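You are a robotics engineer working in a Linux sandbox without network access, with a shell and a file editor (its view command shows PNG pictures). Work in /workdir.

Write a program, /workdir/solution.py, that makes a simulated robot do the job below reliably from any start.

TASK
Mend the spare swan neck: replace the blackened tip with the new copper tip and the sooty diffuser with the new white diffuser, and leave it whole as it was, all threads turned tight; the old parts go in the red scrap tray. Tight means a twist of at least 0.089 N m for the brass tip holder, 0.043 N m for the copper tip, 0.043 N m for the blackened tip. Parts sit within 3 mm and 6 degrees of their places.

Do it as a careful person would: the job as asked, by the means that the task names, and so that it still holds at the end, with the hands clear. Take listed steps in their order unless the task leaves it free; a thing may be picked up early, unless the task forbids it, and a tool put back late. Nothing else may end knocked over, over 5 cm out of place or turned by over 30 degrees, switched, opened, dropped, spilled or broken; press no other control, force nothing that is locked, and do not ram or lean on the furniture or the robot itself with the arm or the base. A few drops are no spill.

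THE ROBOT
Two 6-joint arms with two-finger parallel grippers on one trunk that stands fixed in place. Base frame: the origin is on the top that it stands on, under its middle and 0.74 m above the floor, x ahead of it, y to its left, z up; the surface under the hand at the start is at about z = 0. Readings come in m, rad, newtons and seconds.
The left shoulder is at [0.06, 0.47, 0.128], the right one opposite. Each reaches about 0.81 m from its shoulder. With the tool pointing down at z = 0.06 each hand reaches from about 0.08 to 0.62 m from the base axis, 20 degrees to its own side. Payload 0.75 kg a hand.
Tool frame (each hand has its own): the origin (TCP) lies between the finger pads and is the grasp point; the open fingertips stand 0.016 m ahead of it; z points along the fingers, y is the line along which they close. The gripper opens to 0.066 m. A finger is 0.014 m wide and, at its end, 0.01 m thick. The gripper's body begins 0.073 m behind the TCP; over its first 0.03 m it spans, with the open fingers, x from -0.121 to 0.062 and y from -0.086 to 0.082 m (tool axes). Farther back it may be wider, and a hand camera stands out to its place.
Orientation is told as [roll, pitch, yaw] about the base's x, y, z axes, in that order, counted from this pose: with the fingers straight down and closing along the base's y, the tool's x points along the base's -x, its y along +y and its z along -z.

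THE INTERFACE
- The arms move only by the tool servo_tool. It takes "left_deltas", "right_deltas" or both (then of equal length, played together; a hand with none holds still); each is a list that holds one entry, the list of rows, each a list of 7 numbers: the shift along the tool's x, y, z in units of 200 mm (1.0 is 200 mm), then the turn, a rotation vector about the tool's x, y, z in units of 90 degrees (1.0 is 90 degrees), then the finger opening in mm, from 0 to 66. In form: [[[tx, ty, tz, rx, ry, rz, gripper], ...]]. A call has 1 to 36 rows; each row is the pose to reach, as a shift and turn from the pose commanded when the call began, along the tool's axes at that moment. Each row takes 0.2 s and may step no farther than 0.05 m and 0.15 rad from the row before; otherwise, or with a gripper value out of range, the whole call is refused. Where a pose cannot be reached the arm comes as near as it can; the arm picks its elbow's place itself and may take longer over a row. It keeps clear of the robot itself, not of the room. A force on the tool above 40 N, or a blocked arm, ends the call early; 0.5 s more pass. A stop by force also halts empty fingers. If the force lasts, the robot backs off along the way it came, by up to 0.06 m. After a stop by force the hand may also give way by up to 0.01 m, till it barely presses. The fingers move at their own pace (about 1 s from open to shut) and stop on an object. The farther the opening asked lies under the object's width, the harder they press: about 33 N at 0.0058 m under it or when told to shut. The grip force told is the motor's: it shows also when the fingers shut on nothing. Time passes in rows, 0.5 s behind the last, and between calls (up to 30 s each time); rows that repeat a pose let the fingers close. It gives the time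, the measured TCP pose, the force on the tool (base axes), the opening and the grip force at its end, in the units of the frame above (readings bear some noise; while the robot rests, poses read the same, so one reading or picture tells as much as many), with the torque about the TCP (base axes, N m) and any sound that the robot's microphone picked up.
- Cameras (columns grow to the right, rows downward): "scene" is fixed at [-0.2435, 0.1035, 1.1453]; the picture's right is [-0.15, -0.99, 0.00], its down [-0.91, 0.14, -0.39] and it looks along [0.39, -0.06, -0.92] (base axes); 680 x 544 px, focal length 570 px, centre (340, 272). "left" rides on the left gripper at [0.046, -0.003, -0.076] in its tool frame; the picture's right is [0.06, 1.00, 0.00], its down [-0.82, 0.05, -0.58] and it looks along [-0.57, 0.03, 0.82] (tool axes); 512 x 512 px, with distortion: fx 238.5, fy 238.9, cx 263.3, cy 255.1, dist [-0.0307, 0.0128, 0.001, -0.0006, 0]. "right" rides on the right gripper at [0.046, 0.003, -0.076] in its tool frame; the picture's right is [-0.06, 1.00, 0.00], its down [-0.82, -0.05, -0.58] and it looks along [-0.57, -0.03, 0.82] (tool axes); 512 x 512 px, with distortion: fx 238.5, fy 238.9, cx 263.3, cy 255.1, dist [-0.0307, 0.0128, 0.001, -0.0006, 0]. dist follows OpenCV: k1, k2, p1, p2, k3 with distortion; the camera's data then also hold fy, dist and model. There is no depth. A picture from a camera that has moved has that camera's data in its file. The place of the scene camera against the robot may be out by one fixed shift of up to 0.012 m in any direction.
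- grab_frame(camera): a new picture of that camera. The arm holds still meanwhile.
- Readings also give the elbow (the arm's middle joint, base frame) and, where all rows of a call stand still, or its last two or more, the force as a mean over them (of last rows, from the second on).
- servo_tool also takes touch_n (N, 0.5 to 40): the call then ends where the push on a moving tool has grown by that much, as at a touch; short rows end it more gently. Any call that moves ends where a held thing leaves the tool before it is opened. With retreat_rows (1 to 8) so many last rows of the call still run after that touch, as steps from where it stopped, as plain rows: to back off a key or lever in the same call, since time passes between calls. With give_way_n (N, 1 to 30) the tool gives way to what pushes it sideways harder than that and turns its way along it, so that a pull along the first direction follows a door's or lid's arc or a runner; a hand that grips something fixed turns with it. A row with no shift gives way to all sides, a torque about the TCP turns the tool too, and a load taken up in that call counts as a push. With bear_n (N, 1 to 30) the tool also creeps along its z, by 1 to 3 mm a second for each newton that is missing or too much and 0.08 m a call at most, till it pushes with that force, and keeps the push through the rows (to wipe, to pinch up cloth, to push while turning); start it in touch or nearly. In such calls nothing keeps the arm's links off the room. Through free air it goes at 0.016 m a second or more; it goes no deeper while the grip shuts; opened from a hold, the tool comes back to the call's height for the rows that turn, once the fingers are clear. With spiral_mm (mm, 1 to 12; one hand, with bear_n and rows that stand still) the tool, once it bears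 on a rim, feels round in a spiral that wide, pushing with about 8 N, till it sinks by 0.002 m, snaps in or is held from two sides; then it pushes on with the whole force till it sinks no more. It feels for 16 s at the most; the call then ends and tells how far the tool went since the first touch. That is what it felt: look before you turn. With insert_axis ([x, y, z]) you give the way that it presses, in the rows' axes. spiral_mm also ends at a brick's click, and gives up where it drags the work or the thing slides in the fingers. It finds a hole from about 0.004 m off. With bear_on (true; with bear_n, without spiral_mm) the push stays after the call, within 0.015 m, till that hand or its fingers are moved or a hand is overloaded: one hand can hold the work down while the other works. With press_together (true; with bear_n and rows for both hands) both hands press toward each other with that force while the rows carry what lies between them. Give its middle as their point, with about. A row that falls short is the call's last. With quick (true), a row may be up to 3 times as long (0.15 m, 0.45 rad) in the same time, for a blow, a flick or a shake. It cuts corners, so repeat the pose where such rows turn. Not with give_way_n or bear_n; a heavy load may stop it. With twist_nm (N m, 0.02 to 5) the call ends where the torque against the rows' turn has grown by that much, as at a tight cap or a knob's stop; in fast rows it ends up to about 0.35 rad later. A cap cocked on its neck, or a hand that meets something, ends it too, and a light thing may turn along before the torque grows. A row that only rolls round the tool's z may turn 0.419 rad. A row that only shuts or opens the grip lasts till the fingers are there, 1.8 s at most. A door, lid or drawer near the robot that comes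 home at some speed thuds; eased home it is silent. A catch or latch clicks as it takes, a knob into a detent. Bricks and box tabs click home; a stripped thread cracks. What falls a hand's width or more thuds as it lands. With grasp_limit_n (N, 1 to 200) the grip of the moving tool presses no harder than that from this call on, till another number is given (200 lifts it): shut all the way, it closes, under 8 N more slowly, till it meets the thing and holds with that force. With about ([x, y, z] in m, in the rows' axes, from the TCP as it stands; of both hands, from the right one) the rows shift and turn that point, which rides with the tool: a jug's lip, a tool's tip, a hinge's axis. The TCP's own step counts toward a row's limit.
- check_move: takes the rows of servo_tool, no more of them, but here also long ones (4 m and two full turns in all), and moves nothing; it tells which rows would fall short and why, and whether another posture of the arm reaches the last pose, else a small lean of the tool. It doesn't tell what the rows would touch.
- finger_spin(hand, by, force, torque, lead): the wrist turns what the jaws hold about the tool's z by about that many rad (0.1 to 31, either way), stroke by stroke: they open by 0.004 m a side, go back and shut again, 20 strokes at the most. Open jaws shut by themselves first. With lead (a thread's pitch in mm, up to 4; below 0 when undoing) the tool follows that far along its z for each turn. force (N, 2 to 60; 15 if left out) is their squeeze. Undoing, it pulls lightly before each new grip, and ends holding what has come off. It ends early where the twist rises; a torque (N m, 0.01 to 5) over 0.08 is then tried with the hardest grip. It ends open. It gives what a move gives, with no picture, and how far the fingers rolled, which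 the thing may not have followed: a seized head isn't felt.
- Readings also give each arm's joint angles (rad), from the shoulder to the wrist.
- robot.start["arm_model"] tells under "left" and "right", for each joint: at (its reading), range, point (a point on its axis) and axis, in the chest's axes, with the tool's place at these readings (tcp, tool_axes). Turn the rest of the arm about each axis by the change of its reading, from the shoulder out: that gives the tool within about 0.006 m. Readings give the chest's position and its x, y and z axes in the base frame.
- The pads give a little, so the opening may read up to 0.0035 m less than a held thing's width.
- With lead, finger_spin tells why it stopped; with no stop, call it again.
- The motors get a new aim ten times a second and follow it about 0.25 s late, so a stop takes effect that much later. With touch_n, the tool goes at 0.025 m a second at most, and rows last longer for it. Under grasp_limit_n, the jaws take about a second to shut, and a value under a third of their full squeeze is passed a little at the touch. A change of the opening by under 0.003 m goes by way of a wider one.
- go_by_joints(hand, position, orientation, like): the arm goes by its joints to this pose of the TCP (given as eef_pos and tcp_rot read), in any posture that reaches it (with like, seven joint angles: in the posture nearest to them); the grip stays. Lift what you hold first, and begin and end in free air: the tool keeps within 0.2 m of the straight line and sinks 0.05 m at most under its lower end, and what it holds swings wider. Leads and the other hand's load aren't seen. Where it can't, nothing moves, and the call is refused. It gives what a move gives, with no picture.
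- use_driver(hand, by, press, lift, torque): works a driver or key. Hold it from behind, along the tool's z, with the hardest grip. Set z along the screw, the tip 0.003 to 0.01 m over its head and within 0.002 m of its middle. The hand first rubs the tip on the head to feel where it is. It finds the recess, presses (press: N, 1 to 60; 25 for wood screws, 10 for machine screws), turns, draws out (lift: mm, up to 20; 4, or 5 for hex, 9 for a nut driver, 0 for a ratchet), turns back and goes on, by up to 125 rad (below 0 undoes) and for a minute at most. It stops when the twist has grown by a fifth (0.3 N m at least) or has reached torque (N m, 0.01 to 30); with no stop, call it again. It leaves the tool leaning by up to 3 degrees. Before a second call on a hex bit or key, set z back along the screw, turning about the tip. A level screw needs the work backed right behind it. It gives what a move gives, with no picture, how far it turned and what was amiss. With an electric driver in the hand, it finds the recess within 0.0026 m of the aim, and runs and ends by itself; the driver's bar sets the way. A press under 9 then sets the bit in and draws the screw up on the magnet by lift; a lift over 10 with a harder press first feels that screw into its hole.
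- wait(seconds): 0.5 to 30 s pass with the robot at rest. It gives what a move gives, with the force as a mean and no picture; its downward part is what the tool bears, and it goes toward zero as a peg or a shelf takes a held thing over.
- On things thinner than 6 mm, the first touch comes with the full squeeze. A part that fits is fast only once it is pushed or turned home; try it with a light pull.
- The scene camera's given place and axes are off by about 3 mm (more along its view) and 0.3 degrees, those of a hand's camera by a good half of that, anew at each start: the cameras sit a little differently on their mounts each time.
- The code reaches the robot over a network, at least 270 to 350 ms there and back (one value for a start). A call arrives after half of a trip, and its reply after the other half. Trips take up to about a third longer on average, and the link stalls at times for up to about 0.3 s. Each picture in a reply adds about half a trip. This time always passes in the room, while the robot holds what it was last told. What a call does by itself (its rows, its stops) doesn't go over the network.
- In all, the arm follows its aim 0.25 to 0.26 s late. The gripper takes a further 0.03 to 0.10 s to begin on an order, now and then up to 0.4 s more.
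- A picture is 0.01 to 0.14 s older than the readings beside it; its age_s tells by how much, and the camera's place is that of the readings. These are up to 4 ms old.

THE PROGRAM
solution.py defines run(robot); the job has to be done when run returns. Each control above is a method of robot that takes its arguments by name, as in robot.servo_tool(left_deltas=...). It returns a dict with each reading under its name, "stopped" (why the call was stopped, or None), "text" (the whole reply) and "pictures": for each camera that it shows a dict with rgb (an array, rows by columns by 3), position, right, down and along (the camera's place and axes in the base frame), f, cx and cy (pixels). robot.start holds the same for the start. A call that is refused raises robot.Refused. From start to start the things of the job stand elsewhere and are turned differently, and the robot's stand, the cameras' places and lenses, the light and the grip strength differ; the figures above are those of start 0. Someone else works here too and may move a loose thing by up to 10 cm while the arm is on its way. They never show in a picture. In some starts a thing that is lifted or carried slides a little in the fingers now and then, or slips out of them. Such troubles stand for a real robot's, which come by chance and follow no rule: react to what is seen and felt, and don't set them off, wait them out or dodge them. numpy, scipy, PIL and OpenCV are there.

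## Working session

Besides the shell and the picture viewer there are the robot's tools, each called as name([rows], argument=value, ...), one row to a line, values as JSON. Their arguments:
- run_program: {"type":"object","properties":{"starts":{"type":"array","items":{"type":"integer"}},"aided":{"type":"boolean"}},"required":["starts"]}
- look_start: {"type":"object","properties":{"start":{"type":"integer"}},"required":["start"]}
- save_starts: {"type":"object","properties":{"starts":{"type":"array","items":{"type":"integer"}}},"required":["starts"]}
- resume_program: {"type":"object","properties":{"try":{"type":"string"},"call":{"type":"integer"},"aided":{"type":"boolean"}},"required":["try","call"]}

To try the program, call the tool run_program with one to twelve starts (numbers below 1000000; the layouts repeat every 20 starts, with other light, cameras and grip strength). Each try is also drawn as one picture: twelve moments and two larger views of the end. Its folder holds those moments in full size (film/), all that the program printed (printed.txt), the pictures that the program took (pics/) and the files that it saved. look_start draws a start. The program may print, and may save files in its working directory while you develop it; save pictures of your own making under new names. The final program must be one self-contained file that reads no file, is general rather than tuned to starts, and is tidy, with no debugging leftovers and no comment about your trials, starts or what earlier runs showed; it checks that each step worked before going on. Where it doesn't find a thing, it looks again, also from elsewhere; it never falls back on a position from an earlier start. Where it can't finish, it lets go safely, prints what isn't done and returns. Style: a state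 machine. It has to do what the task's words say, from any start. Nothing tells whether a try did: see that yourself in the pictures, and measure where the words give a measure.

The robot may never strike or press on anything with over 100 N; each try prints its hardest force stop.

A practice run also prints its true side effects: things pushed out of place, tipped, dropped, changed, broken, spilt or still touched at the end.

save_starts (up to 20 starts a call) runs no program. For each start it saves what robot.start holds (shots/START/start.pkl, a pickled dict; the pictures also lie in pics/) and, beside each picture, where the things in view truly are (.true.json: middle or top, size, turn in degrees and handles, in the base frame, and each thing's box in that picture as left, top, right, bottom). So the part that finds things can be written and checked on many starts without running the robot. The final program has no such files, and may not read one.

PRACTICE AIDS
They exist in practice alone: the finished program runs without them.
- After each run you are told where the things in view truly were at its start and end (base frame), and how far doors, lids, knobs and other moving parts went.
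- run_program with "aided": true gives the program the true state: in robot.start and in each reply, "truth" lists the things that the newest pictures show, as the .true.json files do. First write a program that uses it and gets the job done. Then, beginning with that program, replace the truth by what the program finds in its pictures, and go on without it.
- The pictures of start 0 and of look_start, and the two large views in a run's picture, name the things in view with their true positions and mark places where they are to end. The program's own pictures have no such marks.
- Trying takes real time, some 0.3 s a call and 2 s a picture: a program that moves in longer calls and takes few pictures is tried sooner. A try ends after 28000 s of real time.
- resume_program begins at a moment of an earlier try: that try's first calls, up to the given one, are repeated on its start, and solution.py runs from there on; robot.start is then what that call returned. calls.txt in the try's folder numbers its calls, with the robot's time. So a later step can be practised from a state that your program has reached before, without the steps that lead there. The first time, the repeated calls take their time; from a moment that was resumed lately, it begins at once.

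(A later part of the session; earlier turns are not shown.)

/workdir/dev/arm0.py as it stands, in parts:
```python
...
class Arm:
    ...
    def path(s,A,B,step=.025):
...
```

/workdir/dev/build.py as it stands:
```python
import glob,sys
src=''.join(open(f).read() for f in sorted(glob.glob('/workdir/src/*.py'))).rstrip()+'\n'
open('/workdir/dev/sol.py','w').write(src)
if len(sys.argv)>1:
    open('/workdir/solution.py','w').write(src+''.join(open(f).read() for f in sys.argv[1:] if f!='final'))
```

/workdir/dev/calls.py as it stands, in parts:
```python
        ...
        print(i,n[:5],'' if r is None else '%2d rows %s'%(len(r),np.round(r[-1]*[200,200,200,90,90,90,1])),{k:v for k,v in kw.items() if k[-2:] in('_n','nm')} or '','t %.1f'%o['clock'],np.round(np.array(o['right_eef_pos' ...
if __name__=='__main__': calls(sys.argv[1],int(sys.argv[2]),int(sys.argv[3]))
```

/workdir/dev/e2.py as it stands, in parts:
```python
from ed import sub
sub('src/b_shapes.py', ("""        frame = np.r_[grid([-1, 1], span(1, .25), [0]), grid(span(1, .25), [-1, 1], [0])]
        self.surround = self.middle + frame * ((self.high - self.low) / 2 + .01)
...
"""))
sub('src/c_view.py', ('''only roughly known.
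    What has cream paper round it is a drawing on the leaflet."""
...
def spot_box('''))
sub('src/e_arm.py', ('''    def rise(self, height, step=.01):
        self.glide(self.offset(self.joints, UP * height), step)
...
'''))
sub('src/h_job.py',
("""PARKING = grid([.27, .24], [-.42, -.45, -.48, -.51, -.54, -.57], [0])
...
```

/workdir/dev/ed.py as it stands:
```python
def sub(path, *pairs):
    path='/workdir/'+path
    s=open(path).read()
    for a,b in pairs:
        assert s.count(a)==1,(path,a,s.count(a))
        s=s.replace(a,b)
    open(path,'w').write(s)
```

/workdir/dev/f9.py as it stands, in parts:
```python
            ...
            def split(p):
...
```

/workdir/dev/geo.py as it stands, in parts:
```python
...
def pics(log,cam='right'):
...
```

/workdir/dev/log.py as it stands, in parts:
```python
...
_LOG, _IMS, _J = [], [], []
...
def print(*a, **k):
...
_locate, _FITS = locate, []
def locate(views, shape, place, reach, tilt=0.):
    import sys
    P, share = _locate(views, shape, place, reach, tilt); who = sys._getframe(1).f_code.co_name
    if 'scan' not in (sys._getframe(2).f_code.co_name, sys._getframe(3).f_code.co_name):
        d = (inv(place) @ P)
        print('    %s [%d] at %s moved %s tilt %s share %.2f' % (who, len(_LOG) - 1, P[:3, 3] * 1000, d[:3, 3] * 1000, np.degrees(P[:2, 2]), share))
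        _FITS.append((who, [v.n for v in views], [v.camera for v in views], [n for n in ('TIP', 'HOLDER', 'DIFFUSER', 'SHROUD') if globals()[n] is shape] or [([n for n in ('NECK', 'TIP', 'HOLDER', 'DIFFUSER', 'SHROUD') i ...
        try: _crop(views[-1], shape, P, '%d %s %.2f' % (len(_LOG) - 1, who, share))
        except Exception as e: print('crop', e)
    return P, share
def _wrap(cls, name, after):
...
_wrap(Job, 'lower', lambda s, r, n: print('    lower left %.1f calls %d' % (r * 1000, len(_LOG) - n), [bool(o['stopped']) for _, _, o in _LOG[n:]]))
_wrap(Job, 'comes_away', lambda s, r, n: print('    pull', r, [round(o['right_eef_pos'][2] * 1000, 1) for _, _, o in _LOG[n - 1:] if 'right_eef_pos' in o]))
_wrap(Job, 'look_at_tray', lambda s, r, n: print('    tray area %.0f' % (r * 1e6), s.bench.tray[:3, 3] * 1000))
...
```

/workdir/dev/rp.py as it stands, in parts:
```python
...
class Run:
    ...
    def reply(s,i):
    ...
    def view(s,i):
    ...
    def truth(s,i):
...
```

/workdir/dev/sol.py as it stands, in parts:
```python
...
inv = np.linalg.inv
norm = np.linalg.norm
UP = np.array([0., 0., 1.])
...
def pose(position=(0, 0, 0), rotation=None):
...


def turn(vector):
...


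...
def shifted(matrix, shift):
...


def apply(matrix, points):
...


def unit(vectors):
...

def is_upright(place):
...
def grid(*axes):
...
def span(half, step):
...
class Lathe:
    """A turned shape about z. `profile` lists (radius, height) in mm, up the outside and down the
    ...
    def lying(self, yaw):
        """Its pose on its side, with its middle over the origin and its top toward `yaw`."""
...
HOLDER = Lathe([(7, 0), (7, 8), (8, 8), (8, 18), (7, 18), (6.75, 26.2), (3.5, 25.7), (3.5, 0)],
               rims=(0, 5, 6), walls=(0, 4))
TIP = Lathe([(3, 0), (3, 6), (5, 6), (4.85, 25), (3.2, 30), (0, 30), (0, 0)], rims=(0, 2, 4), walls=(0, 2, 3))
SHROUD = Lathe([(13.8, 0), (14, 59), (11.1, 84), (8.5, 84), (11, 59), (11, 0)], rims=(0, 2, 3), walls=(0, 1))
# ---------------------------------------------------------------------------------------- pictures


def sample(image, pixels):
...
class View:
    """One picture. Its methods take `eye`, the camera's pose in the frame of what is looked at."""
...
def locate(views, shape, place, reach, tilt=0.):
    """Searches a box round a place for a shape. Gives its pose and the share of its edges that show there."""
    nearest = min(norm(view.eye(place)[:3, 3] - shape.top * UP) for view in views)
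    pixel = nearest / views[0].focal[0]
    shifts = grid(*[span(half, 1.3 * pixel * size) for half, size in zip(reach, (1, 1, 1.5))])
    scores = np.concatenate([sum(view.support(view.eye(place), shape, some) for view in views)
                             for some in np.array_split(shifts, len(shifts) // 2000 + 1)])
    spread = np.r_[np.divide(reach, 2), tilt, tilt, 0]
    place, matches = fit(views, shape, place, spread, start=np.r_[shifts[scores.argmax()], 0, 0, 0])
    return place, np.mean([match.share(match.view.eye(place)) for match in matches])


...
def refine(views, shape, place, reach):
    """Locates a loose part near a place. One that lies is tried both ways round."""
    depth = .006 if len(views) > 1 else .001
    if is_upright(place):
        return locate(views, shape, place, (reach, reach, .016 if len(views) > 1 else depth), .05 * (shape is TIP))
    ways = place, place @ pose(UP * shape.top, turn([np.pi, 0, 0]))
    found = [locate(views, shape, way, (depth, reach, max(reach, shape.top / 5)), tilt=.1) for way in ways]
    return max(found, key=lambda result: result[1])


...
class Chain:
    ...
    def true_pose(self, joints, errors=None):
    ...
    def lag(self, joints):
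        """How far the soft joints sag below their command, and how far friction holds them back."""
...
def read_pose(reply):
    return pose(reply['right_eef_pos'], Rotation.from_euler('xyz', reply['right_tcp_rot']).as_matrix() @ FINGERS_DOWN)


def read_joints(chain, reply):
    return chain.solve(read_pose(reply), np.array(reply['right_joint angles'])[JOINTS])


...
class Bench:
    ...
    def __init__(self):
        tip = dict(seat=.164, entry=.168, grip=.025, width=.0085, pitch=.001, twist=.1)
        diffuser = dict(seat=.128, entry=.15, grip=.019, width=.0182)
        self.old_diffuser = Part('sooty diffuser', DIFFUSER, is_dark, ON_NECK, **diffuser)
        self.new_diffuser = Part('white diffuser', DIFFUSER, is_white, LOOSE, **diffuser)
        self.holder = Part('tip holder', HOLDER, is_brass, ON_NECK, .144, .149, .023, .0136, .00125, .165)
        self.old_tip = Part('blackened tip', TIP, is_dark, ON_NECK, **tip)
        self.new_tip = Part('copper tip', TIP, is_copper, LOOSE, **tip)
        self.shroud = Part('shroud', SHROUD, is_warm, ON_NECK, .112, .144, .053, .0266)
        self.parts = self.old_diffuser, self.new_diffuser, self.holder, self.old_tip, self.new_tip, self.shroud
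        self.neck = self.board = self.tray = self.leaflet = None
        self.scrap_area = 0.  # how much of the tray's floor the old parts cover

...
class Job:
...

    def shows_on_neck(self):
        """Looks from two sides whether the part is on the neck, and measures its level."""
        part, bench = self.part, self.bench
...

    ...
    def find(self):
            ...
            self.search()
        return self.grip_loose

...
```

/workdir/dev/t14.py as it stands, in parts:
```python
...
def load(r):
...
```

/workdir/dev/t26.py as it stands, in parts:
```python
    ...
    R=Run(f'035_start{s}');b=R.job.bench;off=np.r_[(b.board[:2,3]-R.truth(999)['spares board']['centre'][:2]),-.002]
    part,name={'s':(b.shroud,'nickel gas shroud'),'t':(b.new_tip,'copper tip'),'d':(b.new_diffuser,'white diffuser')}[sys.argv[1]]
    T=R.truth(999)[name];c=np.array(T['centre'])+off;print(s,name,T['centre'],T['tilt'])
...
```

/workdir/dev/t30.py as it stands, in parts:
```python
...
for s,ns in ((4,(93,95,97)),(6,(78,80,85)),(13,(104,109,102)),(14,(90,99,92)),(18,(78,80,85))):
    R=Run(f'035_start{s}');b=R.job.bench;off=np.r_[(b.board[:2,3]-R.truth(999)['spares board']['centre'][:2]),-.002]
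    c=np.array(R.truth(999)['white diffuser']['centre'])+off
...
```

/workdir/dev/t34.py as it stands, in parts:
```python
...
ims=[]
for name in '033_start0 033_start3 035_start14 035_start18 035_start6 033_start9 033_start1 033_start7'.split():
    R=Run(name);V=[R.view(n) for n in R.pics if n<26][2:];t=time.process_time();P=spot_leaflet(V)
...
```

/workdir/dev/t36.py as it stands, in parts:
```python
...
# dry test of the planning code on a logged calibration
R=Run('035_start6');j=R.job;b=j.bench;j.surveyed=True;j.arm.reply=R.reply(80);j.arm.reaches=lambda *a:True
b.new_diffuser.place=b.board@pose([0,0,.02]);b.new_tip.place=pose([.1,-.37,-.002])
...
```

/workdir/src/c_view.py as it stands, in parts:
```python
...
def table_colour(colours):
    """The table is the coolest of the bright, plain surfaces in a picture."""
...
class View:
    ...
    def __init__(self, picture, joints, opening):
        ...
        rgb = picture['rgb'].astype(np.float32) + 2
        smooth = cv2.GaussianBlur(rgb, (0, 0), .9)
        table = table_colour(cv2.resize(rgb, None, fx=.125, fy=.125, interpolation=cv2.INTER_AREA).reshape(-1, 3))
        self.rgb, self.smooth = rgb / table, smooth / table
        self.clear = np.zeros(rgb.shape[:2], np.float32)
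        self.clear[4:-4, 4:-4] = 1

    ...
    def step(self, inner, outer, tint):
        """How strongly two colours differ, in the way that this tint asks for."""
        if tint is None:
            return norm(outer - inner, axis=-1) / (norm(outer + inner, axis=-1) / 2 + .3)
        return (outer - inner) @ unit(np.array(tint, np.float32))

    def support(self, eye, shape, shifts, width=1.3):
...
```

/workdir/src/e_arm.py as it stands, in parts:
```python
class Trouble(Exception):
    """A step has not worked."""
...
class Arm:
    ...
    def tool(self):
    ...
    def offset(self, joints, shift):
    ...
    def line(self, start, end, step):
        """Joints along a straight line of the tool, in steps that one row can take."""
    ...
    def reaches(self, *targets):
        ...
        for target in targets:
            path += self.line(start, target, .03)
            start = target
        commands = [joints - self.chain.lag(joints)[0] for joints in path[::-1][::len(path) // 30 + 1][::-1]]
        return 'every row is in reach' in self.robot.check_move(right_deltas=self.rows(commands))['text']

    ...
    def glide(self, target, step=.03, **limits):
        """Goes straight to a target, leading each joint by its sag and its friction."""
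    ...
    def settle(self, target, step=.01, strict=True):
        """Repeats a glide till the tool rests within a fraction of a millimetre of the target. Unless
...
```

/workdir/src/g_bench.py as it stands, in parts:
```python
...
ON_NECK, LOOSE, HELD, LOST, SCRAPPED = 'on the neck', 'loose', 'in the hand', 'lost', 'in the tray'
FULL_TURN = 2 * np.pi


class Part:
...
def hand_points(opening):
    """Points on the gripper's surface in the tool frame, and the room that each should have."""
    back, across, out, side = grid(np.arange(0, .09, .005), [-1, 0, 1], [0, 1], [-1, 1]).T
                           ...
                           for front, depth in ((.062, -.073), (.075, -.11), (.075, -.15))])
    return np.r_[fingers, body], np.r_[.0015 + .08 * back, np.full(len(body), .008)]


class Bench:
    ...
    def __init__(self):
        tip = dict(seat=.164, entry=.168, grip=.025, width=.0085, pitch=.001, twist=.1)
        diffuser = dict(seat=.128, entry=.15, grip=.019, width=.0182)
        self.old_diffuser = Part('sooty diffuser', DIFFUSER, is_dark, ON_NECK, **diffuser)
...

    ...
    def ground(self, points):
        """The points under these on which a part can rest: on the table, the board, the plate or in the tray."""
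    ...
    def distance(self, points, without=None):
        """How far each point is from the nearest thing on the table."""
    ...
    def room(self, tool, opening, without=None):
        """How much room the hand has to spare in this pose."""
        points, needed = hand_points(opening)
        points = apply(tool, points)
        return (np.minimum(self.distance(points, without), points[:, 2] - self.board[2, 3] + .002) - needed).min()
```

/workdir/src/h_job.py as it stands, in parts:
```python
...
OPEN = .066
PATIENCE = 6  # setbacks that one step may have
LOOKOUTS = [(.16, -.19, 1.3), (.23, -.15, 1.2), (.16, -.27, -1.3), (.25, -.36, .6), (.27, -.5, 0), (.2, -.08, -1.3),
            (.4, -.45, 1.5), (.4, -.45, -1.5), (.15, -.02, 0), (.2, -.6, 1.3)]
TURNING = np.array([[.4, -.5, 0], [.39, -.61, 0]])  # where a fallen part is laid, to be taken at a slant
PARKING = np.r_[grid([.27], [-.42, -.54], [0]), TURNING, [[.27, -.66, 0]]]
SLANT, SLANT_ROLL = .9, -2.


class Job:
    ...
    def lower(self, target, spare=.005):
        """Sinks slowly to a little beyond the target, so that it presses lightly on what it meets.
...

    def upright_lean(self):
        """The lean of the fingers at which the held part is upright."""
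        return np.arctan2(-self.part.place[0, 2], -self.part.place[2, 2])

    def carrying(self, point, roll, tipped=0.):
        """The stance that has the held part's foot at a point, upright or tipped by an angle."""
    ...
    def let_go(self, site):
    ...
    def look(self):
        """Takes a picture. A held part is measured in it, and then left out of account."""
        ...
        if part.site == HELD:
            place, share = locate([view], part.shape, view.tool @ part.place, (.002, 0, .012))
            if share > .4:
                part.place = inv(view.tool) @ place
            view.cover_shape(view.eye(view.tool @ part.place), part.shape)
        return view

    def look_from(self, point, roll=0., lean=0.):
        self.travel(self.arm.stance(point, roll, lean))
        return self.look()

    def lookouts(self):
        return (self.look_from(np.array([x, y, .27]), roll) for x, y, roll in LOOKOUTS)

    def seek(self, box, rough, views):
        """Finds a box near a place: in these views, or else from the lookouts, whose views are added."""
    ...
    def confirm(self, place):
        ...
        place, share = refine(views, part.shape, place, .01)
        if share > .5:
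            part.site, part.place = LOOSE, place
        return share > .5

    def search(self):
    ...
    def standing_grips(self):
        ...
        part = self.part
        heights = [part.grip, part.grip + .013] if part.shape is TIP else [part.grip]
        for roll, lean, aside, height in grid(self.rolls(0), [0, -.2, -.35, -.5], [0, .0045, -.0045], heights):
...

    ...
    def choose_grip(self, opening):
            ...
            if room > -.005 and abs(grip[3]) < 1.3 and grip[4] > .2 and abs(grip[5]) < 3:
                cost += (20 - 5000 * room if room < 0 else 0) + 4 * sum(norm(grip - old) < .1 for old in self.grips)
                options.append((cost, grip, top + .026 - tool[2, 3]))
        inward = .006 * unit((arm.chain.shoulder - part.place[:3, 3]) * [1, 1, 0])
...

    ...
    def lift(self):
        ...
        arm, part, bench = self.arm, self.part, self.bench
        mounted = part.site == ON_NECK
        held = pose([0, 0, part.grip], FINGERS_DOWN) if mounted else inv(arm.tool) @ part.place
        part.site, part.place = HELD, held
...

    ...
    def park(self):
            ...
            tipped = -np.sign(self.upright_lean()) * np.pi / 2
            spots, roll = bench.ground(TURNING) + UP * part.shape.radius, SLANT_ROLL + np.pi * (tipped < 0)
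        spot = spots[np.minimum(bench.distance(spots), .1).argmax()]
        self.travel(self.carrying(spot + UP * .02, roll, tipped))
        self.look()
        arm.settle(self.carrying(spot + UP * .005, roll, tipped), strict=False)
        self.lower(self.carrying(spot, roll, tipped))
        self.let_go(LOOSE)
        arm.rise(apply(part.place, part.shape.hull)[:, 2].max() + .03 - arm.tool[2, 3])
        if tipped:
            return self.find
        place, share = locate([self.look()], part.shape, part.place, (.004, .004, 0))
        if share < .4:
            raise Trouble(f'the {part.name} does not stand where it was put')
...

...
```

View /workdir/v/m.png

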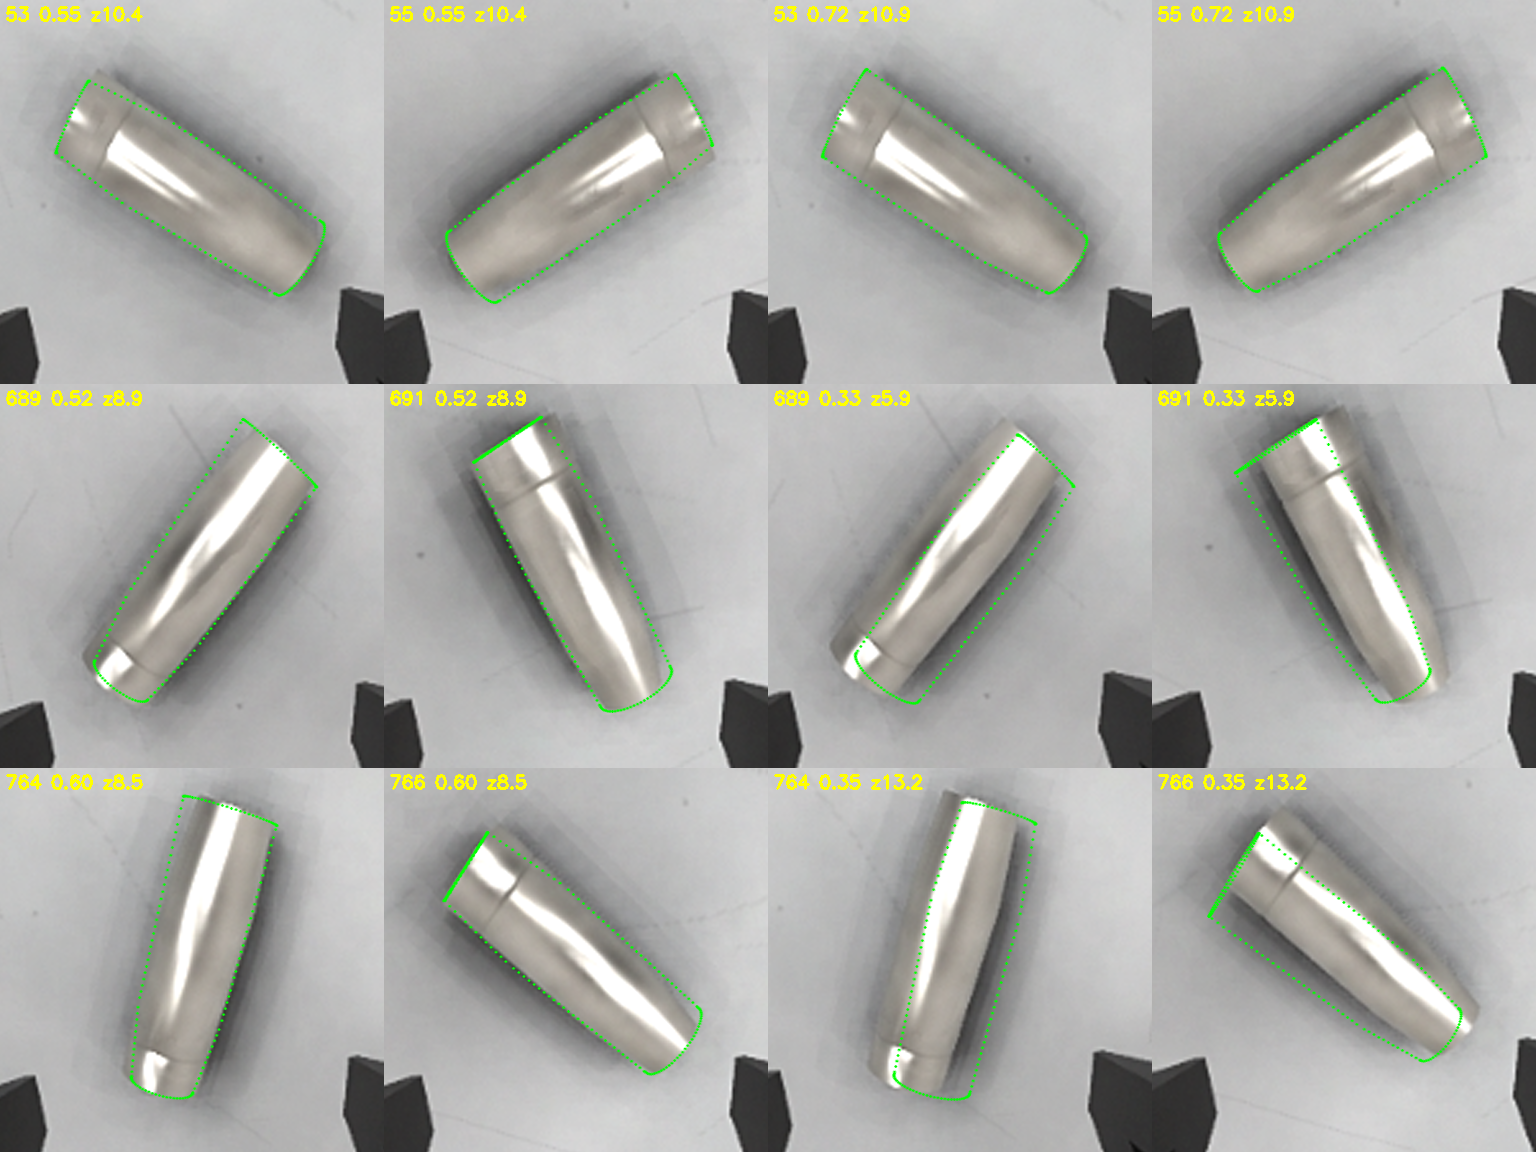

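```bash
cd /workdir/dev && cat > e3.py <<'E'
from ed import sub
sub('src/c_view.py', ("""    spread = np.r_[np.divide(reach, 2), tilt, tilt, 0]
""", """    spread = np.r_[np.divide(reach, 2), np.ones(2) * tilt, 0]
"""), ('''    depth = .006 if len(views) > 1 else .001
    if is_upright(place):
        return locate(views, shape, place, (reach, reach, .016 if len(views) > 1 else depth), .05 * (shape is TIP))
    ways = place, place @ pose(UP * shape.top, turn([np.pi, 0, 0]))
    found = [locate(views, shape, way, (depth, reach, max(reach, shape.top / 5)), tilt=.1) for way in ways]
    return max(found, key=lambda result: result[1])
''', '''    depth = .004 if len(views) > 1 else .001
    if is_upright(place):
        perches = shape is TIP and len(views) > 1
        return locate(views, shape, place, (reach, reach, .016 if perches else 1.5 * depth), .05 * perches)
    for box in (depth, reach, max(reach, shape.top / 5)), (depth / 2, .001, .004):
        ways = place, place @ pose(UP * shape.top, turn([np.pi, 0, 0]))
        place, share = max((locate(views, shape, way, box, (.1, .02)) for way in ways), key=lambda result: result[1])
    return place, share
'''), ('''"""Locates a loose part near a place. One that lies is tried both ways round."""''',
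 '''"""Locates a loose part near a place. A tip may perch on the board's edge; a part that lies is tried
    both ways round."""'''))
sub('src/b_shapes.py', ("""SHROUD = Lathe([(13.8, 0), (14, 59), (11.1, 84), (8.5, 84), (11, 59), (11, 0)], rims=(0, 2, 3), walls=(0, 1))
""", """SHROUD = Lathe([(13.8, 0), (14, 59), (11.1, 84), (8.5, 84), (11, 59), (11, 0)], rims=(0, 2, 3), walls=(0, 1))


"""))
E
python3 e3.py && python3 build.py && cat > t41.py <<'E'
from rp import *
import sol
# which way round: two close views of lying parts, started from both ways
CASES=[]
for n in ('039_start3','039_start10','039_start19','035_start2','035_start4','035_start6','035_start13','035_start14','035_start18'):
    R=Run(n);b=R.job.bench;off=np.r_[(b.board[:2,3]-R.truth(30)['spares board']['centre'][:2]),0];seen=set()
    for i,k in zip(R.pics,R.pics[1:]):
        a,c=R.reply(i),R.reply(k)
        if k-i==2 and abs(a['right_joint angles'][6]-1)<.2 and abs(c['right_joint angles'][6]+1)<.2 and a['right_eef_pos'][2]<.23:
            for name,sh in (('nickel gas shroud',SHROUD),('copper tip',TIP),('brass tip holder',HOLDER)):
                T=R.truth(k).get(name)
                if T and abs(T['tilt']-90)<8 and norm(np.subtract(T['centre'],a['right_eef_pos'])[:2])<.07 and (name,T['centre'][0]) not in seen:
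                    seen.add((name,T['centre'][0]));CASES.append((n,name,sh,[R.view(i),R.view(k)],np.array(T['centre'])+off,T['yaw'],b.board[2,3]))
if __name__=='__main__':
  for n,name,sh,vs,c,yaw,z in CASES:
    o=''
    for y in (yaw-90,yaw+90):
        P=shifted(sh.lying(np.radians(y+4)),[c[0]+.003,c[1]-.002,z+round((c[2]-sh.radius)/.02)*.02]);Q,s=refine(vs,sh,P,.01)
        Q2,s2=locate(vs,sh,Q@pose(UP*sh.top,turn([np.pi,0,0])),(.002,.001,.004),(.1,.02))
        o+=' | %.2f vs %.2f dir %.0f off %s'%(s,s2,(np.degrees(np.arctan2(Q[1,2],Q[0,2]))-yaw+180)%360-180,np.round((apply(Q,UP*sh.top/2)-c)*1000))
    print(n,name[:6],vs[0].n,o)
E
python3 t41.py
```

```text
039_start3 nickel 53  | 0.71 vs 0.55 dir -89 off [ 0. -1. -3.] | 0.71 vs 0.55 dir -89 off [ 0. -1. -3.]
039_start3 nickel 80  | 0.47 vs 0.43 dir 93 off [ 7. -0. -5.] | 0.47 vs 0.43 dir 93 off [ 7. -0. -5.]
039_start3 nickel 689  | 0.60 vs 0.42 dir 91 off [ 0. -1. -4.] | 0.60 vs 0.42 dir 91 off [ 0. -1. -4.]
039_start3 nickel 756  | 0.64 vs 0.39 dir -89 off [ 0. -1. -4.] | 0.64 vs 0.39 dir -89 off [ 0. -1. -4.]
039_start10 copper 389  | 0.85 vs 0.67 dir 91 off [ 4.  2. -2.] | 0.85 vs 0.67 dir 91 off [ 4.  2. -2.]
039_start10 copper 410  | 0.87 vs 0.71 dir 91 off [ 4.  3. -1.] | 0.87 vs 0.71 dir 91 off [ 4.  3. -1.]
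039_start10 copper 430  | 0.85 vs 0.71 dir -89 off [ 4.  3. -0.] | 0.85 vs 0.71 dir -89 off [ 4.  3. -0.]
039_start10 copper 469  | 0.89 vs 0.67 dir -90 off [ 8.  3. -1.] | 0.89 vs 0.67 dir -90 off [ 8.  3. -1.]
039_start19 copper 52  | 0.73 vs 0.50 dir -90 off [-1.  0. -5.] | 0.73 vs 0.50 dir -90 off [-1.  0. -5.]
035_start4 copper 107  | 0.64 vs 0.56 dir 92 off [ 2.  1. -6.] | 0.64 vs 0.56 dir 92 off [ 2.  1. -6.]
035_start6 copper 72  | 0.88 vs 0.61 dir 91 off [ 2.  1. -1.] | 0.88 vs 0.61 dir 91 off [ 2.  1. -1.]
035_start13 nickel 116  | 0.82 vs 0.52 dir 92 off [7. 5. 0.] | 0.82 vs 0.52 dir 92 off [7. 5. 0.]
035_start14 nickel 104  | 0.84 vs 0.60 dir 89 off [ 3. -3. -3.] | 0.84 vs 0.60 dir 89 off [ 3. -3. -3.]
035_start18 nickel 92  | 0.59 vs 0.48 dir -87 off [ 2. -2. -4.] | 0.59 vs 0.48 dir -87 off [ 2. -2. -4.]
```

```bash
cd /workdir/dev && cat > t42.py <<'E'
from t41 import *
old=View.step
def variant(ceil,lum,chroma):
    def step(s,inner,outer,tint):
        if tint is not None: return old(s,inner,outer,tint)
        inner,outer=(c/np.maximum(c.mean(-1,keepdims=True)/ceil,1) for c in (inner,outer))
        d=outer-inner;m=d.mean(-1,keepdims=True)
        return norm(lum*m+chroma*(d-m),axis=-1)/(norm(outer+inner,axis=-1)/2+.3)
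    return step
UPR=[]
for n in ('039_start3','039_start8','039_start15','039_start1','036_start5','036_start0'):
    R=Run(n)
    for who,ns,cams,sh,P,share,m in R.F:
        if sh==['SHROUD'] and is_upright(P) and ns[0]<680 and share>.45 and who!='look': UPR.append(([R.view(i) for i in ns],P))
rng=np.random.default_rng(0)
for var in ((9,1,1),(1.,1,1),(9,1,3),(1.,1,3),(1.,.6,4),(.9,1,5)):
    View.step=variant(*var);o=''
    for n,name,sh,vs,c,yaw,z in CASES:
        if sh is SHROUD:
            P=shifted(sh.lying(np.radians(yaw+94)),[c[0]+.003,c[1]-.002,z]);Q,s=refine(vs,sh,P,.01)
            Q2,s2=locate(vs,sh,Q@pose(UP*sh.top,turn([np.pi,0,0])),(.002,.001,.004),(.1,.02))
            o+=' | %.2f/%.2f %s %d'%(s,s2,'+-'[int(np.sin(np.arctan2(Q[1,2],Q[0,2])-np.radians(yaw))<0)],1000*(apply(Q,UP*sh.top/2)-c)[0])
    U=[locate(vs,SHROUD,shifted(P,[.002,-.002,0]),(.006,.006,.004*(len(vs)>1))) for vs,P in UPR]
    print(var,o,'upright',len(U),np.percentile([u[1] for u in U],[0,20,50]),np.percentile([1000*norm((u[0]-P)[:3,3]) for u,(_,P) in zip(U,UPR)],[50,90,100]))
E
python3 t42.py
```

```text
(9, 1, 1)  | 0.71/0.55 - 0 | 0.47/0.43 + 7 | 0.60/0.42 + 0 | 0.64/0.39 - 0 | 0.82/0.52 + 6 | 0.84/0.60 + 3 | 0.59/0.48 - 1 upright 26 [0.5  0.65 0.74] [0.01 0.03 0.05]
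(1.0, 1, 1)  | 0.70/0.55 - 0 | 0.48/0.43 + 6 | 0.59/0.42 + 0 | 0.62/0.39 - 0 | 0.81/0.53 + 6 | 0.84/0.60 + 3 | 0.59/0.47 - 1 upright 26 [0.5  0.65 0.74] [0.01 0.03 0.05]
(9, 1, 3)  | 0.87/0.63 - 0 | 0.48/0.44 + 7 | 0.65/0.46 + 0 | 0.76/0.41 - 0 | 0.89/0.59 + 6 | 0.89/0.63 + 3 | 0.93/0.64 + 0 upright 26 [0.53 0.69 0.77] [0.01 0.04 0.18]
(1.0, 1, 3)  | 0.88/0.64 - 0 | 0.49/0.43 + 6 | 0.66/0.45 + 0 | 0.81/0.41 - 0 | 0.89/0.59 + 6 | 0.89/0.63 + 3 | 0.93/0.64 + 0 upright 26 [0.53 0.69 0.77] [0.01 0.04 0.18]
(1.0, 0.6, 4)  | 0.94/0.66 - 0 | 0.82/0.51 - 0 | 0.83/0.55 + 0 | 0.83/0.41 - 0 | 0.88/0.55 + 6 | 0.88/0.62 + 3 | 0.94/0.67 + 0 upright 26 [0.4  0.62 0.7 ] [0.03 0.07 0.34]
(0.9, 1, 5)  | 0.93/0.67 - 0 | 0.85/0.54 - 0 | 0.81/0.59 + 0 | 0.81/0.52 - 0 | 0.93/0.61 + 6 | 0.92/0.66 + 3 | 0.96/0.68 + 0 upright 26 [0.61 0.72 0.79] [0.02 0.04 0.34]
```

```bash
cd /workdir/dev && cat > t43.py <<'E'
from rp import *
exec(open('t42.py').read().split('UPR=[]')[0].replace('from t41 import *',''))
D=[]
for n in ('039_start3','039_start8','039_start15','039_start1','039_start10','036_start11'):
    R=Run(n)
    for who,ns,cams,sh,P,share,m in R.F:
        if isinstance(sh[0],str) and (who in ('look','shows_on_neck','park','grip_loose') or is_upright(P)): D.append((n,who,sh[0],[R.view(i) for i in ns],P,share))
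res={}
for k,var in enumerate(((9,1,1),(9,1,3),(9,1,5),(1,1,4))):
    View.step=variant(*var)
    for n,who,sh,vs,P,share in D:
        Q,s=locate(vs,globals()[sh],P,(.002,.002,.003 if len(vs)>1 else 0))
        res.setdefault((sh,who,share>.45),[[],[],[],[]])[k].append((s,1000*norm((Q-P)[:3,3])))
for key in sorted(res):
    print('%-36s'%' '.join(map(str,key)),len(res[key][0]),*['| %.2f %.2f %.2f d%.1f'%(*np.percentile(np.array(x)[:,0],[0,50,100]),np.array(x)[:,1].max()) for x in res[key]])
E
python3 t43.py
```

```text
DIFFUSER grip_loose True             6 | 0.64 0.82 0.88 d0.0 | 0.66 0.84 0.88 d0.0 | 0.68 0.86 0.90 d0.0 | 0.68 0.85 0.89 d0.0
DIFFUSER look True                   42 | 0.64 0.77 0.92 d0.2 | 0.66 0.77 0.94 d0.2 | 0.66 0.77 0.91 d0.2 | 0.66 0.77 0.92 d0.2
DIFFUSER refine True                 6 | 0.81 0.83 0.87 d0.0 | 0.83 0.85 0.88 d0.0 | 0.83 0.86 0.90 d0.0 | 0.84 0.86 0.90 d0.0
DIFFUSER shows_on_neck True          6 | 0.67 0.74 0.76 d0.0 | 0.69 0.74 0.78 d0.0 | 0.68 0.76 0.78 d0.1 | 0.67 0.71 0.75 d0.1
HOLDER grip_loose True               7 | 0.70 0.81 0.86 d0.0 | 0.84 0.90 0.95 d0.1 | 0.86 0.90 0.97 d0.1 | 0.88 0.92 0.97 d0.1
HOLDER look True                     37 | 0.54 0.76 0.86 d0.3 | 0.57 0.78 0.89 d0.3 | 0.59 0.80 0.89 d0.3 | 0.59 0.78 0.91 d0.3
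HOLDER park True                     6 | 0.73 0.83 0.88 d0.0 | 0.84 0.92 0.95 d0.1 | 0.88 0.95 0.96 d0.1 | 0.85 0.93 0.96 d0.1
HOLDER refine True                   7 | 0.80 0.85 0.86 d0.1 | 0.76 0.86 0.89 d0.4 | 0.71 0.86 0.91 d0.5 | 0.75 0.86 0.91 d0.5
HOLDER shows_on_neck False           1 | 0.22 0.22 0.22 d0.8 | 0.24 0.24 0.24 d1.6 | 0.14 0.14 0.14 d2.8 | 0.14 0.14 0.14 d2.8
HOLDER shows_on_neck True            6 | 0.74 0.76 0.90 d0.2 | 0.74 0.78 0.90 d0.2 | 0.74 0.79 0.88 d0.2 | 0.73 0.79 0.90 d0.2
SHROUD grip_loose False              5 | 0.36 0.39 0.46 d0.9 | 0.37 0.40 0.46 d1.0 | 0.36 0.40 0.46 d1.0 | 0.32 0.39 0.46 d0.9
SHROUD grip_loose True               8 | 0.56 0.72 0.83 d0.3 | 0.59 0.75 0.86 d0.3 | 0.61 0.78 0.89 d0.3 | 0.60 0.77 0.88 d0.3
SHROUD look False                    3 | 0.26 0.41 0.42 d2.1 | 0.26 0.39 0.43 d2.1 | 0.27 0.39 0.44 d2.1 | 0.27 0.41 0.44 d2.2
SHROUD look True                     29 | 0.61 0.77 1.00 d0.3 | 0.61 0.79 1.00 d0.3 | 0.62 0.84 1.00 d0.3 | 0.61 0.81 0.97 d0.3
SHROUD park False                    1 | 0.40 0.40 0.40 d0.3 | 0.41 0.41 0.41 d0.3 | 0.47 0.47 0.47 d0.3 | 0.44 0.44 0.44 d0.3
SHROUD park True                     6 | 0.66 0.73 0.78 d0.0 | 0.69 0.75 0.81 d0.0 | 0.73 0.78 0.85 d0.0 | 0.70 0.76 0.83 d0.0
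SHROUD refine False                  2 | 0.38 0.39 0.41 d0.1 | 0.40 0.41 0.41 d0.1 | 0.43 0.44 0.44 d0.2 | 0.41 0.42 0.43 d0.1
SHROUD refine True                   7 | 0.49 0.78 0.79 d0.0 | 0.53 0.80 0.81 d0.0 | 0.60 0.82 0.84 d0.0 | 0.57 0.80 0.82 d0.0
SHROUD shows_on_neck False           4 | 0.34 0.34 0.37 d1.4 | 0.34 0.34 0.39 d1.2 | 0.35 0.36 0.39 d1.4 | 0.34 0.35 0.37 d1.1
SHROUD shows_on_neck True            4 | 0.83 0.86 0.87 d0.0 | 0.88 0.91 0.91 d0.0 | 0.88 0.89 0.90 d0.1 | 0.88 0.91 0.91 d0.1
TIP grip_loose False                 2 | 0.00 0.21 0.41 d0.1 | 0.00 0.22 0.45 d0.1 | 0.00 0.21 0.43 d0.1 | 0.00 0.22 0.45 d0.1
TIP grip_loose True                  13 | 0.52 0.83 0.96 d1.6 | 0.45 0.87 0.96 d0.8 | 0.45 0.89 0.96 d1.0 | 0.45 0.89 0.98 d1.3
TIP look False                       2 | 0.33 0.40 0.46 d0.2 | 0.33 0.39 0.46 d0.2 | 0.37 0.42 0.46 d0.2 | 0.35 0.41 0.46 d0.2
TIP look True                        47 | 0.26 0.61 0.75 d2.1 | 0.26 0.61 0.79 d2.1 | 0.35 0.62 0.79 d1.9 | 0.26 0.61 0.79 d2.1
TIP park True                        4 | 0.55 0.74 0.94 d0.1 | 0.54 0.77 0.91 d0.1 | 0.55 0.84 0.96 d0.2 | 0.55 0.82 0.91 d0.2
TIP refine True                      14 | 0.46 0.90 0.96 d0.2 | 0.47 0.92 0.99 d0.2 | 0.43 0.91 0.99 d0.4 | 0.45 0.92 0.99 d0.3
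TIP shows_on_neck False              1 | 0.41 0.41 0.41 d0.6 | 0.33 0.33 0.33 d3.1 | 0.30 0.30 0.30 d3.2 | 0.33 0.33 0.33 d3.2
TIP shows_on_neck True               5 | 0.79 0.80 0.87 d0.1 | 0.78 0.80 0.86 d0.2 | 0.77 0.80 0.85 d0.2 | 0.77 0.80 0.87 d0.2
```

```bash
cd /workdir/dev && cat > t44.py <<'E'
from rp import *
import glob
o=[]
for d in sorted(glob.glob('../runs/03[0-9]_start*/log.pkl')):
    L=pickle.load(open(d,'rb'));P=[x['pictures']['right']['rgb'] for n,_,x in L if n=='grab_frame'][1:2]
    for rgb in P:
        f=rgb.astype(float);d=f[:,2:]-f[:,:-2];m=d.mean(-1,keepdims=True);ok=f[:,2:].mean(-1)>110;t=np.median(f[:,2:][ok])
        o.append((np.median(abs(m[ok]))/t*1.73/2,np.median(norm((d-m)[ok],axis=-1))/t/2))
o=np.array(o);print(len(o),np.percentile(o*1000,[0,50,90,100],axis=0).T)
E
python3 t44.py; sed -i 's/for var in .*:/for var in ((9,1,4),(9,1,5),(9,.8,5)):/' t42.py; python3 t42.py
```

```text
(9, 1, 4)  | 0.93/0.66 - 0 | 0.48/0.42 + 7 | 0.76/0.55 + 0 | 0.79/0.46 - 0 | 0.91/0.59 + 6 | 0.90/0.65 + 3 | 0.95/0.66 + 0 upright 26 [0.57 0.71 0.78] [0.02 0.04 0.25]
(9, 1, 5)  | 0.93/0.67 - 0 | 0.49/0.42 + 7 | 0.81/0.59 + 0 | 0.80/0.47 - 0 | 0.93/0.60 + 6 | 0.92/0.66 + 3 | 0.96/0.69 + 0 upright 26 [0.61 0.73 0.79] [0.02 0.04 0.31]
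(9, 0.8, 5)  | 0.94/0.66 - 0 | 0.84/0.54 - 0 | 0.83/0.57 + 0 | 0.81/0.45 - 0 | 0.92/0.59 + 6 | 0.85/0.67 + 3 | 0.96/0.68 + 0 upright 26 [0.58 0.72 0.77] [0.01 0.04 0.35]Traceback (most recent call last):
  File "/workdir/dev/t44.py", line 5, in <module>
    L=pickle.load(open(d,'rb'));P=[x['pictures']['right']['rgb'] for n,_,x in L if n=='grab_frame'][1:2]
                                   ~~~~~~~~~~~~~^^^^^^^^^
KeyError: 'right'
```

```bash
cd /workdir/dev && sed -i "s/if n=='grab_frame'\]/if n=='grab_frame' and 'right' in x['pictures']]/" t44.py && python3 t44.py; cat > e4.py <<'E'
from ed import sub
sub('src/c_view.py', ("""        smooth = cv2.GaussianBlur(rgb, (0, 0), .9)
        table = table_colour(cv2.resize(rgb, None, fx=.125, fy=.125, interpolation=cv2.INTER_AREA).reshape(-1, 3))
        self.rgb, self.smooth = rgb / table, smooth / table
""", """        rgb /= table_colour(cv2.resize(rgb, None, fx=.125, fy=.125, interpolation=cv2.INTER_AREA).reshape(-1, 3))
        self.rgb = rgb / np.maximum(rgb.mean(-1, keepdims=True) / 1.15, 1)  # the table reads 1; highlights are dimmed
        self.smooth = cv2.GaussianBlur(self.rgb, (0, 0), .9)
"""), ('''        """How strongly two colours differ, in the way that this tint asks for."""
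        if tint is None:
            return norm(outer - inner, axis=-1) / (norm(outer + inner, axis=-1) / 2 + .3)
        return (outer - inner) @ unit(np.array(tint, np.float32))
''', '''        """How strongly two colours differ: in the way that the tint asks for, or else in hue above all."""
        change = outer - inner
        if tint is None:
            change = 5 * change - 4.15 * change.mean(-1, keepdims=True)
            return norm(change, axis=-1) / (norm(outer + inner, axis=-1) / 2 + .3)
        return change @ unit(np.array(tint, np.float32))
'''))
sub('src/e_arm.py', ("""            path += self.line(start, target, .03)
            start = target
        commands = [joints - self.chain.lag(joints)[0] for joints in path[::-1][::len(path) // 30 + 1][::-1]]
""", """            leg, start = self.line(start, target, .03), target
            path += leg[::-1][::len(leg) // 5 + 1][::-1]
        commands = [joints - self.chain.lag(joints)[0] for joints in path]
"""))
sub('src/g_bench.py', ("""    return np.r_[fingers, body], np.r_[.0015 + .08 * back, np.full(len(body), .008)]
""", """    body = np.r_[body, grid(span(.05, .025), span(.05, .025), [-.19, -.23, -.27])]
    return np.r_[fingers, body], np.r_[.0015 + .08 * back, np.full(len(body), .008)]
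"""), ('"""Points on the gripper\'s surface in', '"""Points on the gripper and the wrist in'),
('''        """How much room the hand has to spare in this pose."""''', '''        """How much room the hand has to spare in this pose. It is to stay over the table."""'''),
("""        return (np.minimum(self.distance(points, without), points[:, 2] - self.board[2, 3] + .002) - needed).min()
""", """        gaps = self.distance(points, without), points[:, 2] - self.board[2, 3] + .002, points[:, 1] - TABLE_EDGE
        return (np.min(gaps, 0) - needed).min()
"""), ("""FULL_TURN = 2 * np.pi
""", """FULL_TURN = 2 * np.pi
TABLE_EDGE = -.77  # the least y that the hand goes to
"""), ("grip=.019, width=.0182", "grip=.0205, width=.0182"))
sub('src/h_job.py',
("""TURNING = np.array([[.4, -.5, 0], [.39, -.61, 0]])  # where a fallen part is laid, to be taken at a slant
PARKING = np.r_[grid([.27], [-.42, -.54], [0]), TURNING, [[.27, -.66, 0]]]
SLANT, SLANT_ROLL = .9, -2.
""", """PARKING = np.array([[.27, -.42, 0], [.27, -.54, 0], [.39, -.47, 0], [.37, -.6, 0]])
SLANT, SLANT_ROLL = .9, 2.3  # the lean and the roll at which a part that lies on the last of these spots is taken
"""),
("PATIENCE = 6 ", "PATIENCE = 12 "),
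("""    def upright_lean(self):
""", '''    def set_down(self, target):
        """Sinks in small steps till the held part's foot holds the hand back."""
        arm, level = self.arm, self.arm.chain.true_pose(target)[2, 3]
        arm.settle(arm.offset(target, UP * .006), strict=False)
        for height in np.arange(.0045, -.007, -.0015):
            arm.glide(arm.offset(target, UP * height), touch_n=20)
            if arm.tool[2, 3] - level - height > .0022:
                break

    def upright_lean(self):
'''),
("""            place, share = locate([view], part.shape, view.tool @ part.place, (.002, 0, .012))
            if share > .4:
                part.place = inv(view.tool) @ place
""", """            held = view.tool @ part.place
            place, share = locate([view], part.shape, held, (.002, 0, .004))
            slid, slid_share = locate([view], part.shape, held @ pose(-UP * .012), (.002, 0, .018))
            if max(share, slid_share - .1) > .4:
                part.place = inv(view.tool) @ (place if share > slid_share - .1 else slid)
"""),
("""        if share > .5:
            part.site, part.place = LOOSE, place
        return share > .5
""", """        found = share > .55 and apply(place, part.shape.hull)[:, 2].min() > self.bench.board[2, 3] - .007
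        if found:
            part.site, part.place = LOOSE, place
        return found
"""),
("heights = [part.grip, part.grip + .013] if part.shape is TIP else [part.grip]", "heights = part.grip + np.array([0, .006, .012] if part.shape is TIP else [0])"),
("""                cost += (20 - 5000 * room if room < 0 else 0) + 4 * sum(norm(grip - old) < .1 for old in self.grips)
""", """                cost += np.interp(room, [-.005, 0, .005], [50, 12, 0])
                cost += 4 * sum(norm(grip - old) < .1 for old in self.grips)
"""),
("""        mounted = part.site == ON_NECK
""", """        mounted, level = part.site == ON_NECK, bench.place(part)[2, 3]
"""),
("""        self.look()
        return self.deliver
""", """        self.look()
        if (arm.tool @ part.place)[2, 3] < level + .005:
            self.let_go(LOST)
            raise Trouble(f'the {part.name} has stayed behind')
        return self.deliver
"""),
("""            spots, roll = bench.ground(TURNING) + UP * part.shape.radius, SLANT_ROLL + np.pi * (tipped < 0)
""", """            spots, roll = spots[-1:] + UP * part.shape.radius, SLANT_ROLL - np.pi * (tipped < 0)
"""),
("""        arm.settle(self.carrying(spot + UP * .005, roll, tipped), strict=False)
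        self.lower(self.carrying(spot, roll, tipped))
""", """        self.set_down(self.carrying(spot, roll, tipped))
"""),
("""        if tipped:
            return self.find
""", """        if tipped:
            self.setbacks += 1
            return self.find
"""))
sub('dev/log.py', ("_wrap(Job, 'comes_away'", "_wrap(Job, 'set_down', lambda s, r, n: print('    set_down', [round(o['right_eef_pos'][2] * 1000, 1) for _, _, o in _LOG[n:]], _LOG[-1][2]['right_ft_force']))\n_wrap(Job, 'comes_away'"),
("    if 'scan' not in (sys._getframe(2).f_code.co_name, sys._getframe(3).f_code.co_name):", "    if 'scan' not in [f.name for f in _tb.extract_stack()] and not (who == 'look' and reach[2] > .01 and share < _FITS[-1][5] + .1):"),
("who = sys._getframe(1).f_code.co_name", "who = sys._getframe(1).f_code.co_name.replace('<genexpr>', 'refine')"))
E
python3 e4.py && python3 build.py && python3 t41.py | cut -c1-90 && python3 t36.py | cut -c1-150 | awk 'NR%7<3'
```

```text
42 [[4.35 5.24 5.64 6.2 ]
 [2.05 2.4  2.6  2.72]]
039_start3 nickel 53  | 0.93 vs 0.67 dir -90 off [ 0. -1. -3.] | 0.93 vs 0.67 dir -90 off 
039_start3 nickel 80  | 0.83 vs 0.54 dir -90 off [-0. -3. -3.] | 0.83 vs 0.54 dir -90 off 
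039_start3 nickel 689  | 0.53 vs 0.50 dir 94 off [ 2. -0. -3.] | 0.53 vs 0.50 dir 94 off [
039_start3 nickel 756  | 0.83 vs 0.45 dir -90 off [ 0. -1. -3.] | 0.83 vs 0.45 dir -90 off
039_start10 copper 389  | 0.87 vs 0.69 dir 91 off [ 4.  2. -2.] | 0.87 vs 0.69 dir 91 off 
039_start10 copper 410  | 0.89 vs 0.69 dir 91 off [ 4.  3. -1.] | 0.89 vs 0.69 dir 91 off 
039_start10 copper 430  | 0.89 vs 0.72 dir -89 off [ 4.  3. -0.] | 0.89 vs 0.72 dir -89 of
039_start10 copper 469  | 0.91 vs 0.66 dir -89 off [ 8.  3. -1.] | 0.91 vs 0.66 dir -89 of
039_start19 copper 52  | 0.87 vs 0.71 dir -90 off [-1.  1. -1.] | 0.87 vs 0.71 dir -90 off
035_start4 copper 107  | 0.67 vs 0.56 dir 92 off [ 2.  1. -6.] | 0.67 vs 0.56 dir 92 off [
035_start6 copper 72  | 0.92 vs 0.63 dir 91 off [ 2.  1. -1.] | 0.92 vs 0.63 dir 91 off [ 
035_start13 nickel 116  | 0.92 vs 0.56 dir 92 off [7. 5. 0.] | 0.92 vs 0.56 dir 92 off [7.
035_start14 nickel 104  | 0.92 vs 0.65 dir 89 off [ 3. -3. -2.] | 0.92 vs 0.65 dir 89 off 
035_start18 nickel 92  | 0.96 vs 0.69 dir 90 off [-1.  1. -2.] | 0.96 vs 0.69 dir 90 off [
shroud [ 0.27 -0.45 -0.  ] [ 0.1  -0.3   2.52 -0.03  0.93 -0.02] [-0. -0. -1.] 37.5 1.9s
shroud [ 0.39 -0.46  0.01] [-0.09  0.18  2.11 -0.03  0.87  1.12] [-0.  0. -1.] 1.5 0.6s
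shroud [ 0.26 -0.16  0.01] [ 0.83  0.21  2.06  0.23  0.72 -2.52] [-0.    0.25 -0.97] 1.8 0.5s
copper tip [ 0.27 -0.45 -0.  ] [ 0.1  -0.22  2.57 -0.03  0.8  -0.02] [-0. -0. -1.] 9.5 5.4s
copper tip [ 0.4  -0.49  0.  ] [-0.09  0.18  2.11 -0.03  0.87 -2.02] [-0.  0. -1.] 1.5 0.3s
copper tip [ 0.28 -0.16  0.  ] [ 0.8   0.43  1.74  0.2   1.21 -2.47] [-0.3  -0.   -0.96] -3.7 0.2s
tip holder [ 0.27 -0.45 -0.  ] [ 0.1  -0.21  2.57 -0.03  0.79 -0.97] [-0. -0. -1.] 7.5 0.6s
tip holder [ 0.4  -0.49  0.01] [-0.09  0.18  2.11 -0.03  0.87  1.12] [-0.  0. -1.] 1.5 0.3s
tip holder [ 0.29 -0.16  0.01] [ 0.9   0.32  1.89 -0.03  0.95 -2.26] [-0. -0. -1.] -3.4 0.2s
white diffuser [ 0.27 -0.45 -0.  ] [ 0.1  -0.2   2.58 -0.03  0.78  0.28] [-0. -0. -1.] 5.0 1.9s
white diffuser [ 0.4  -0.49  0.01] [-0.09  0.18  2.11 -0.03  0.87 -2.02] [-0.  0. -1.] 1.5 0.3s
white diffuser [ 0.29 -0.16  0.01] [ 0.91  0.32  1.9  -0.03  0.94 -2.25] [-0. -0. -1.] -2.6 0.2s
```

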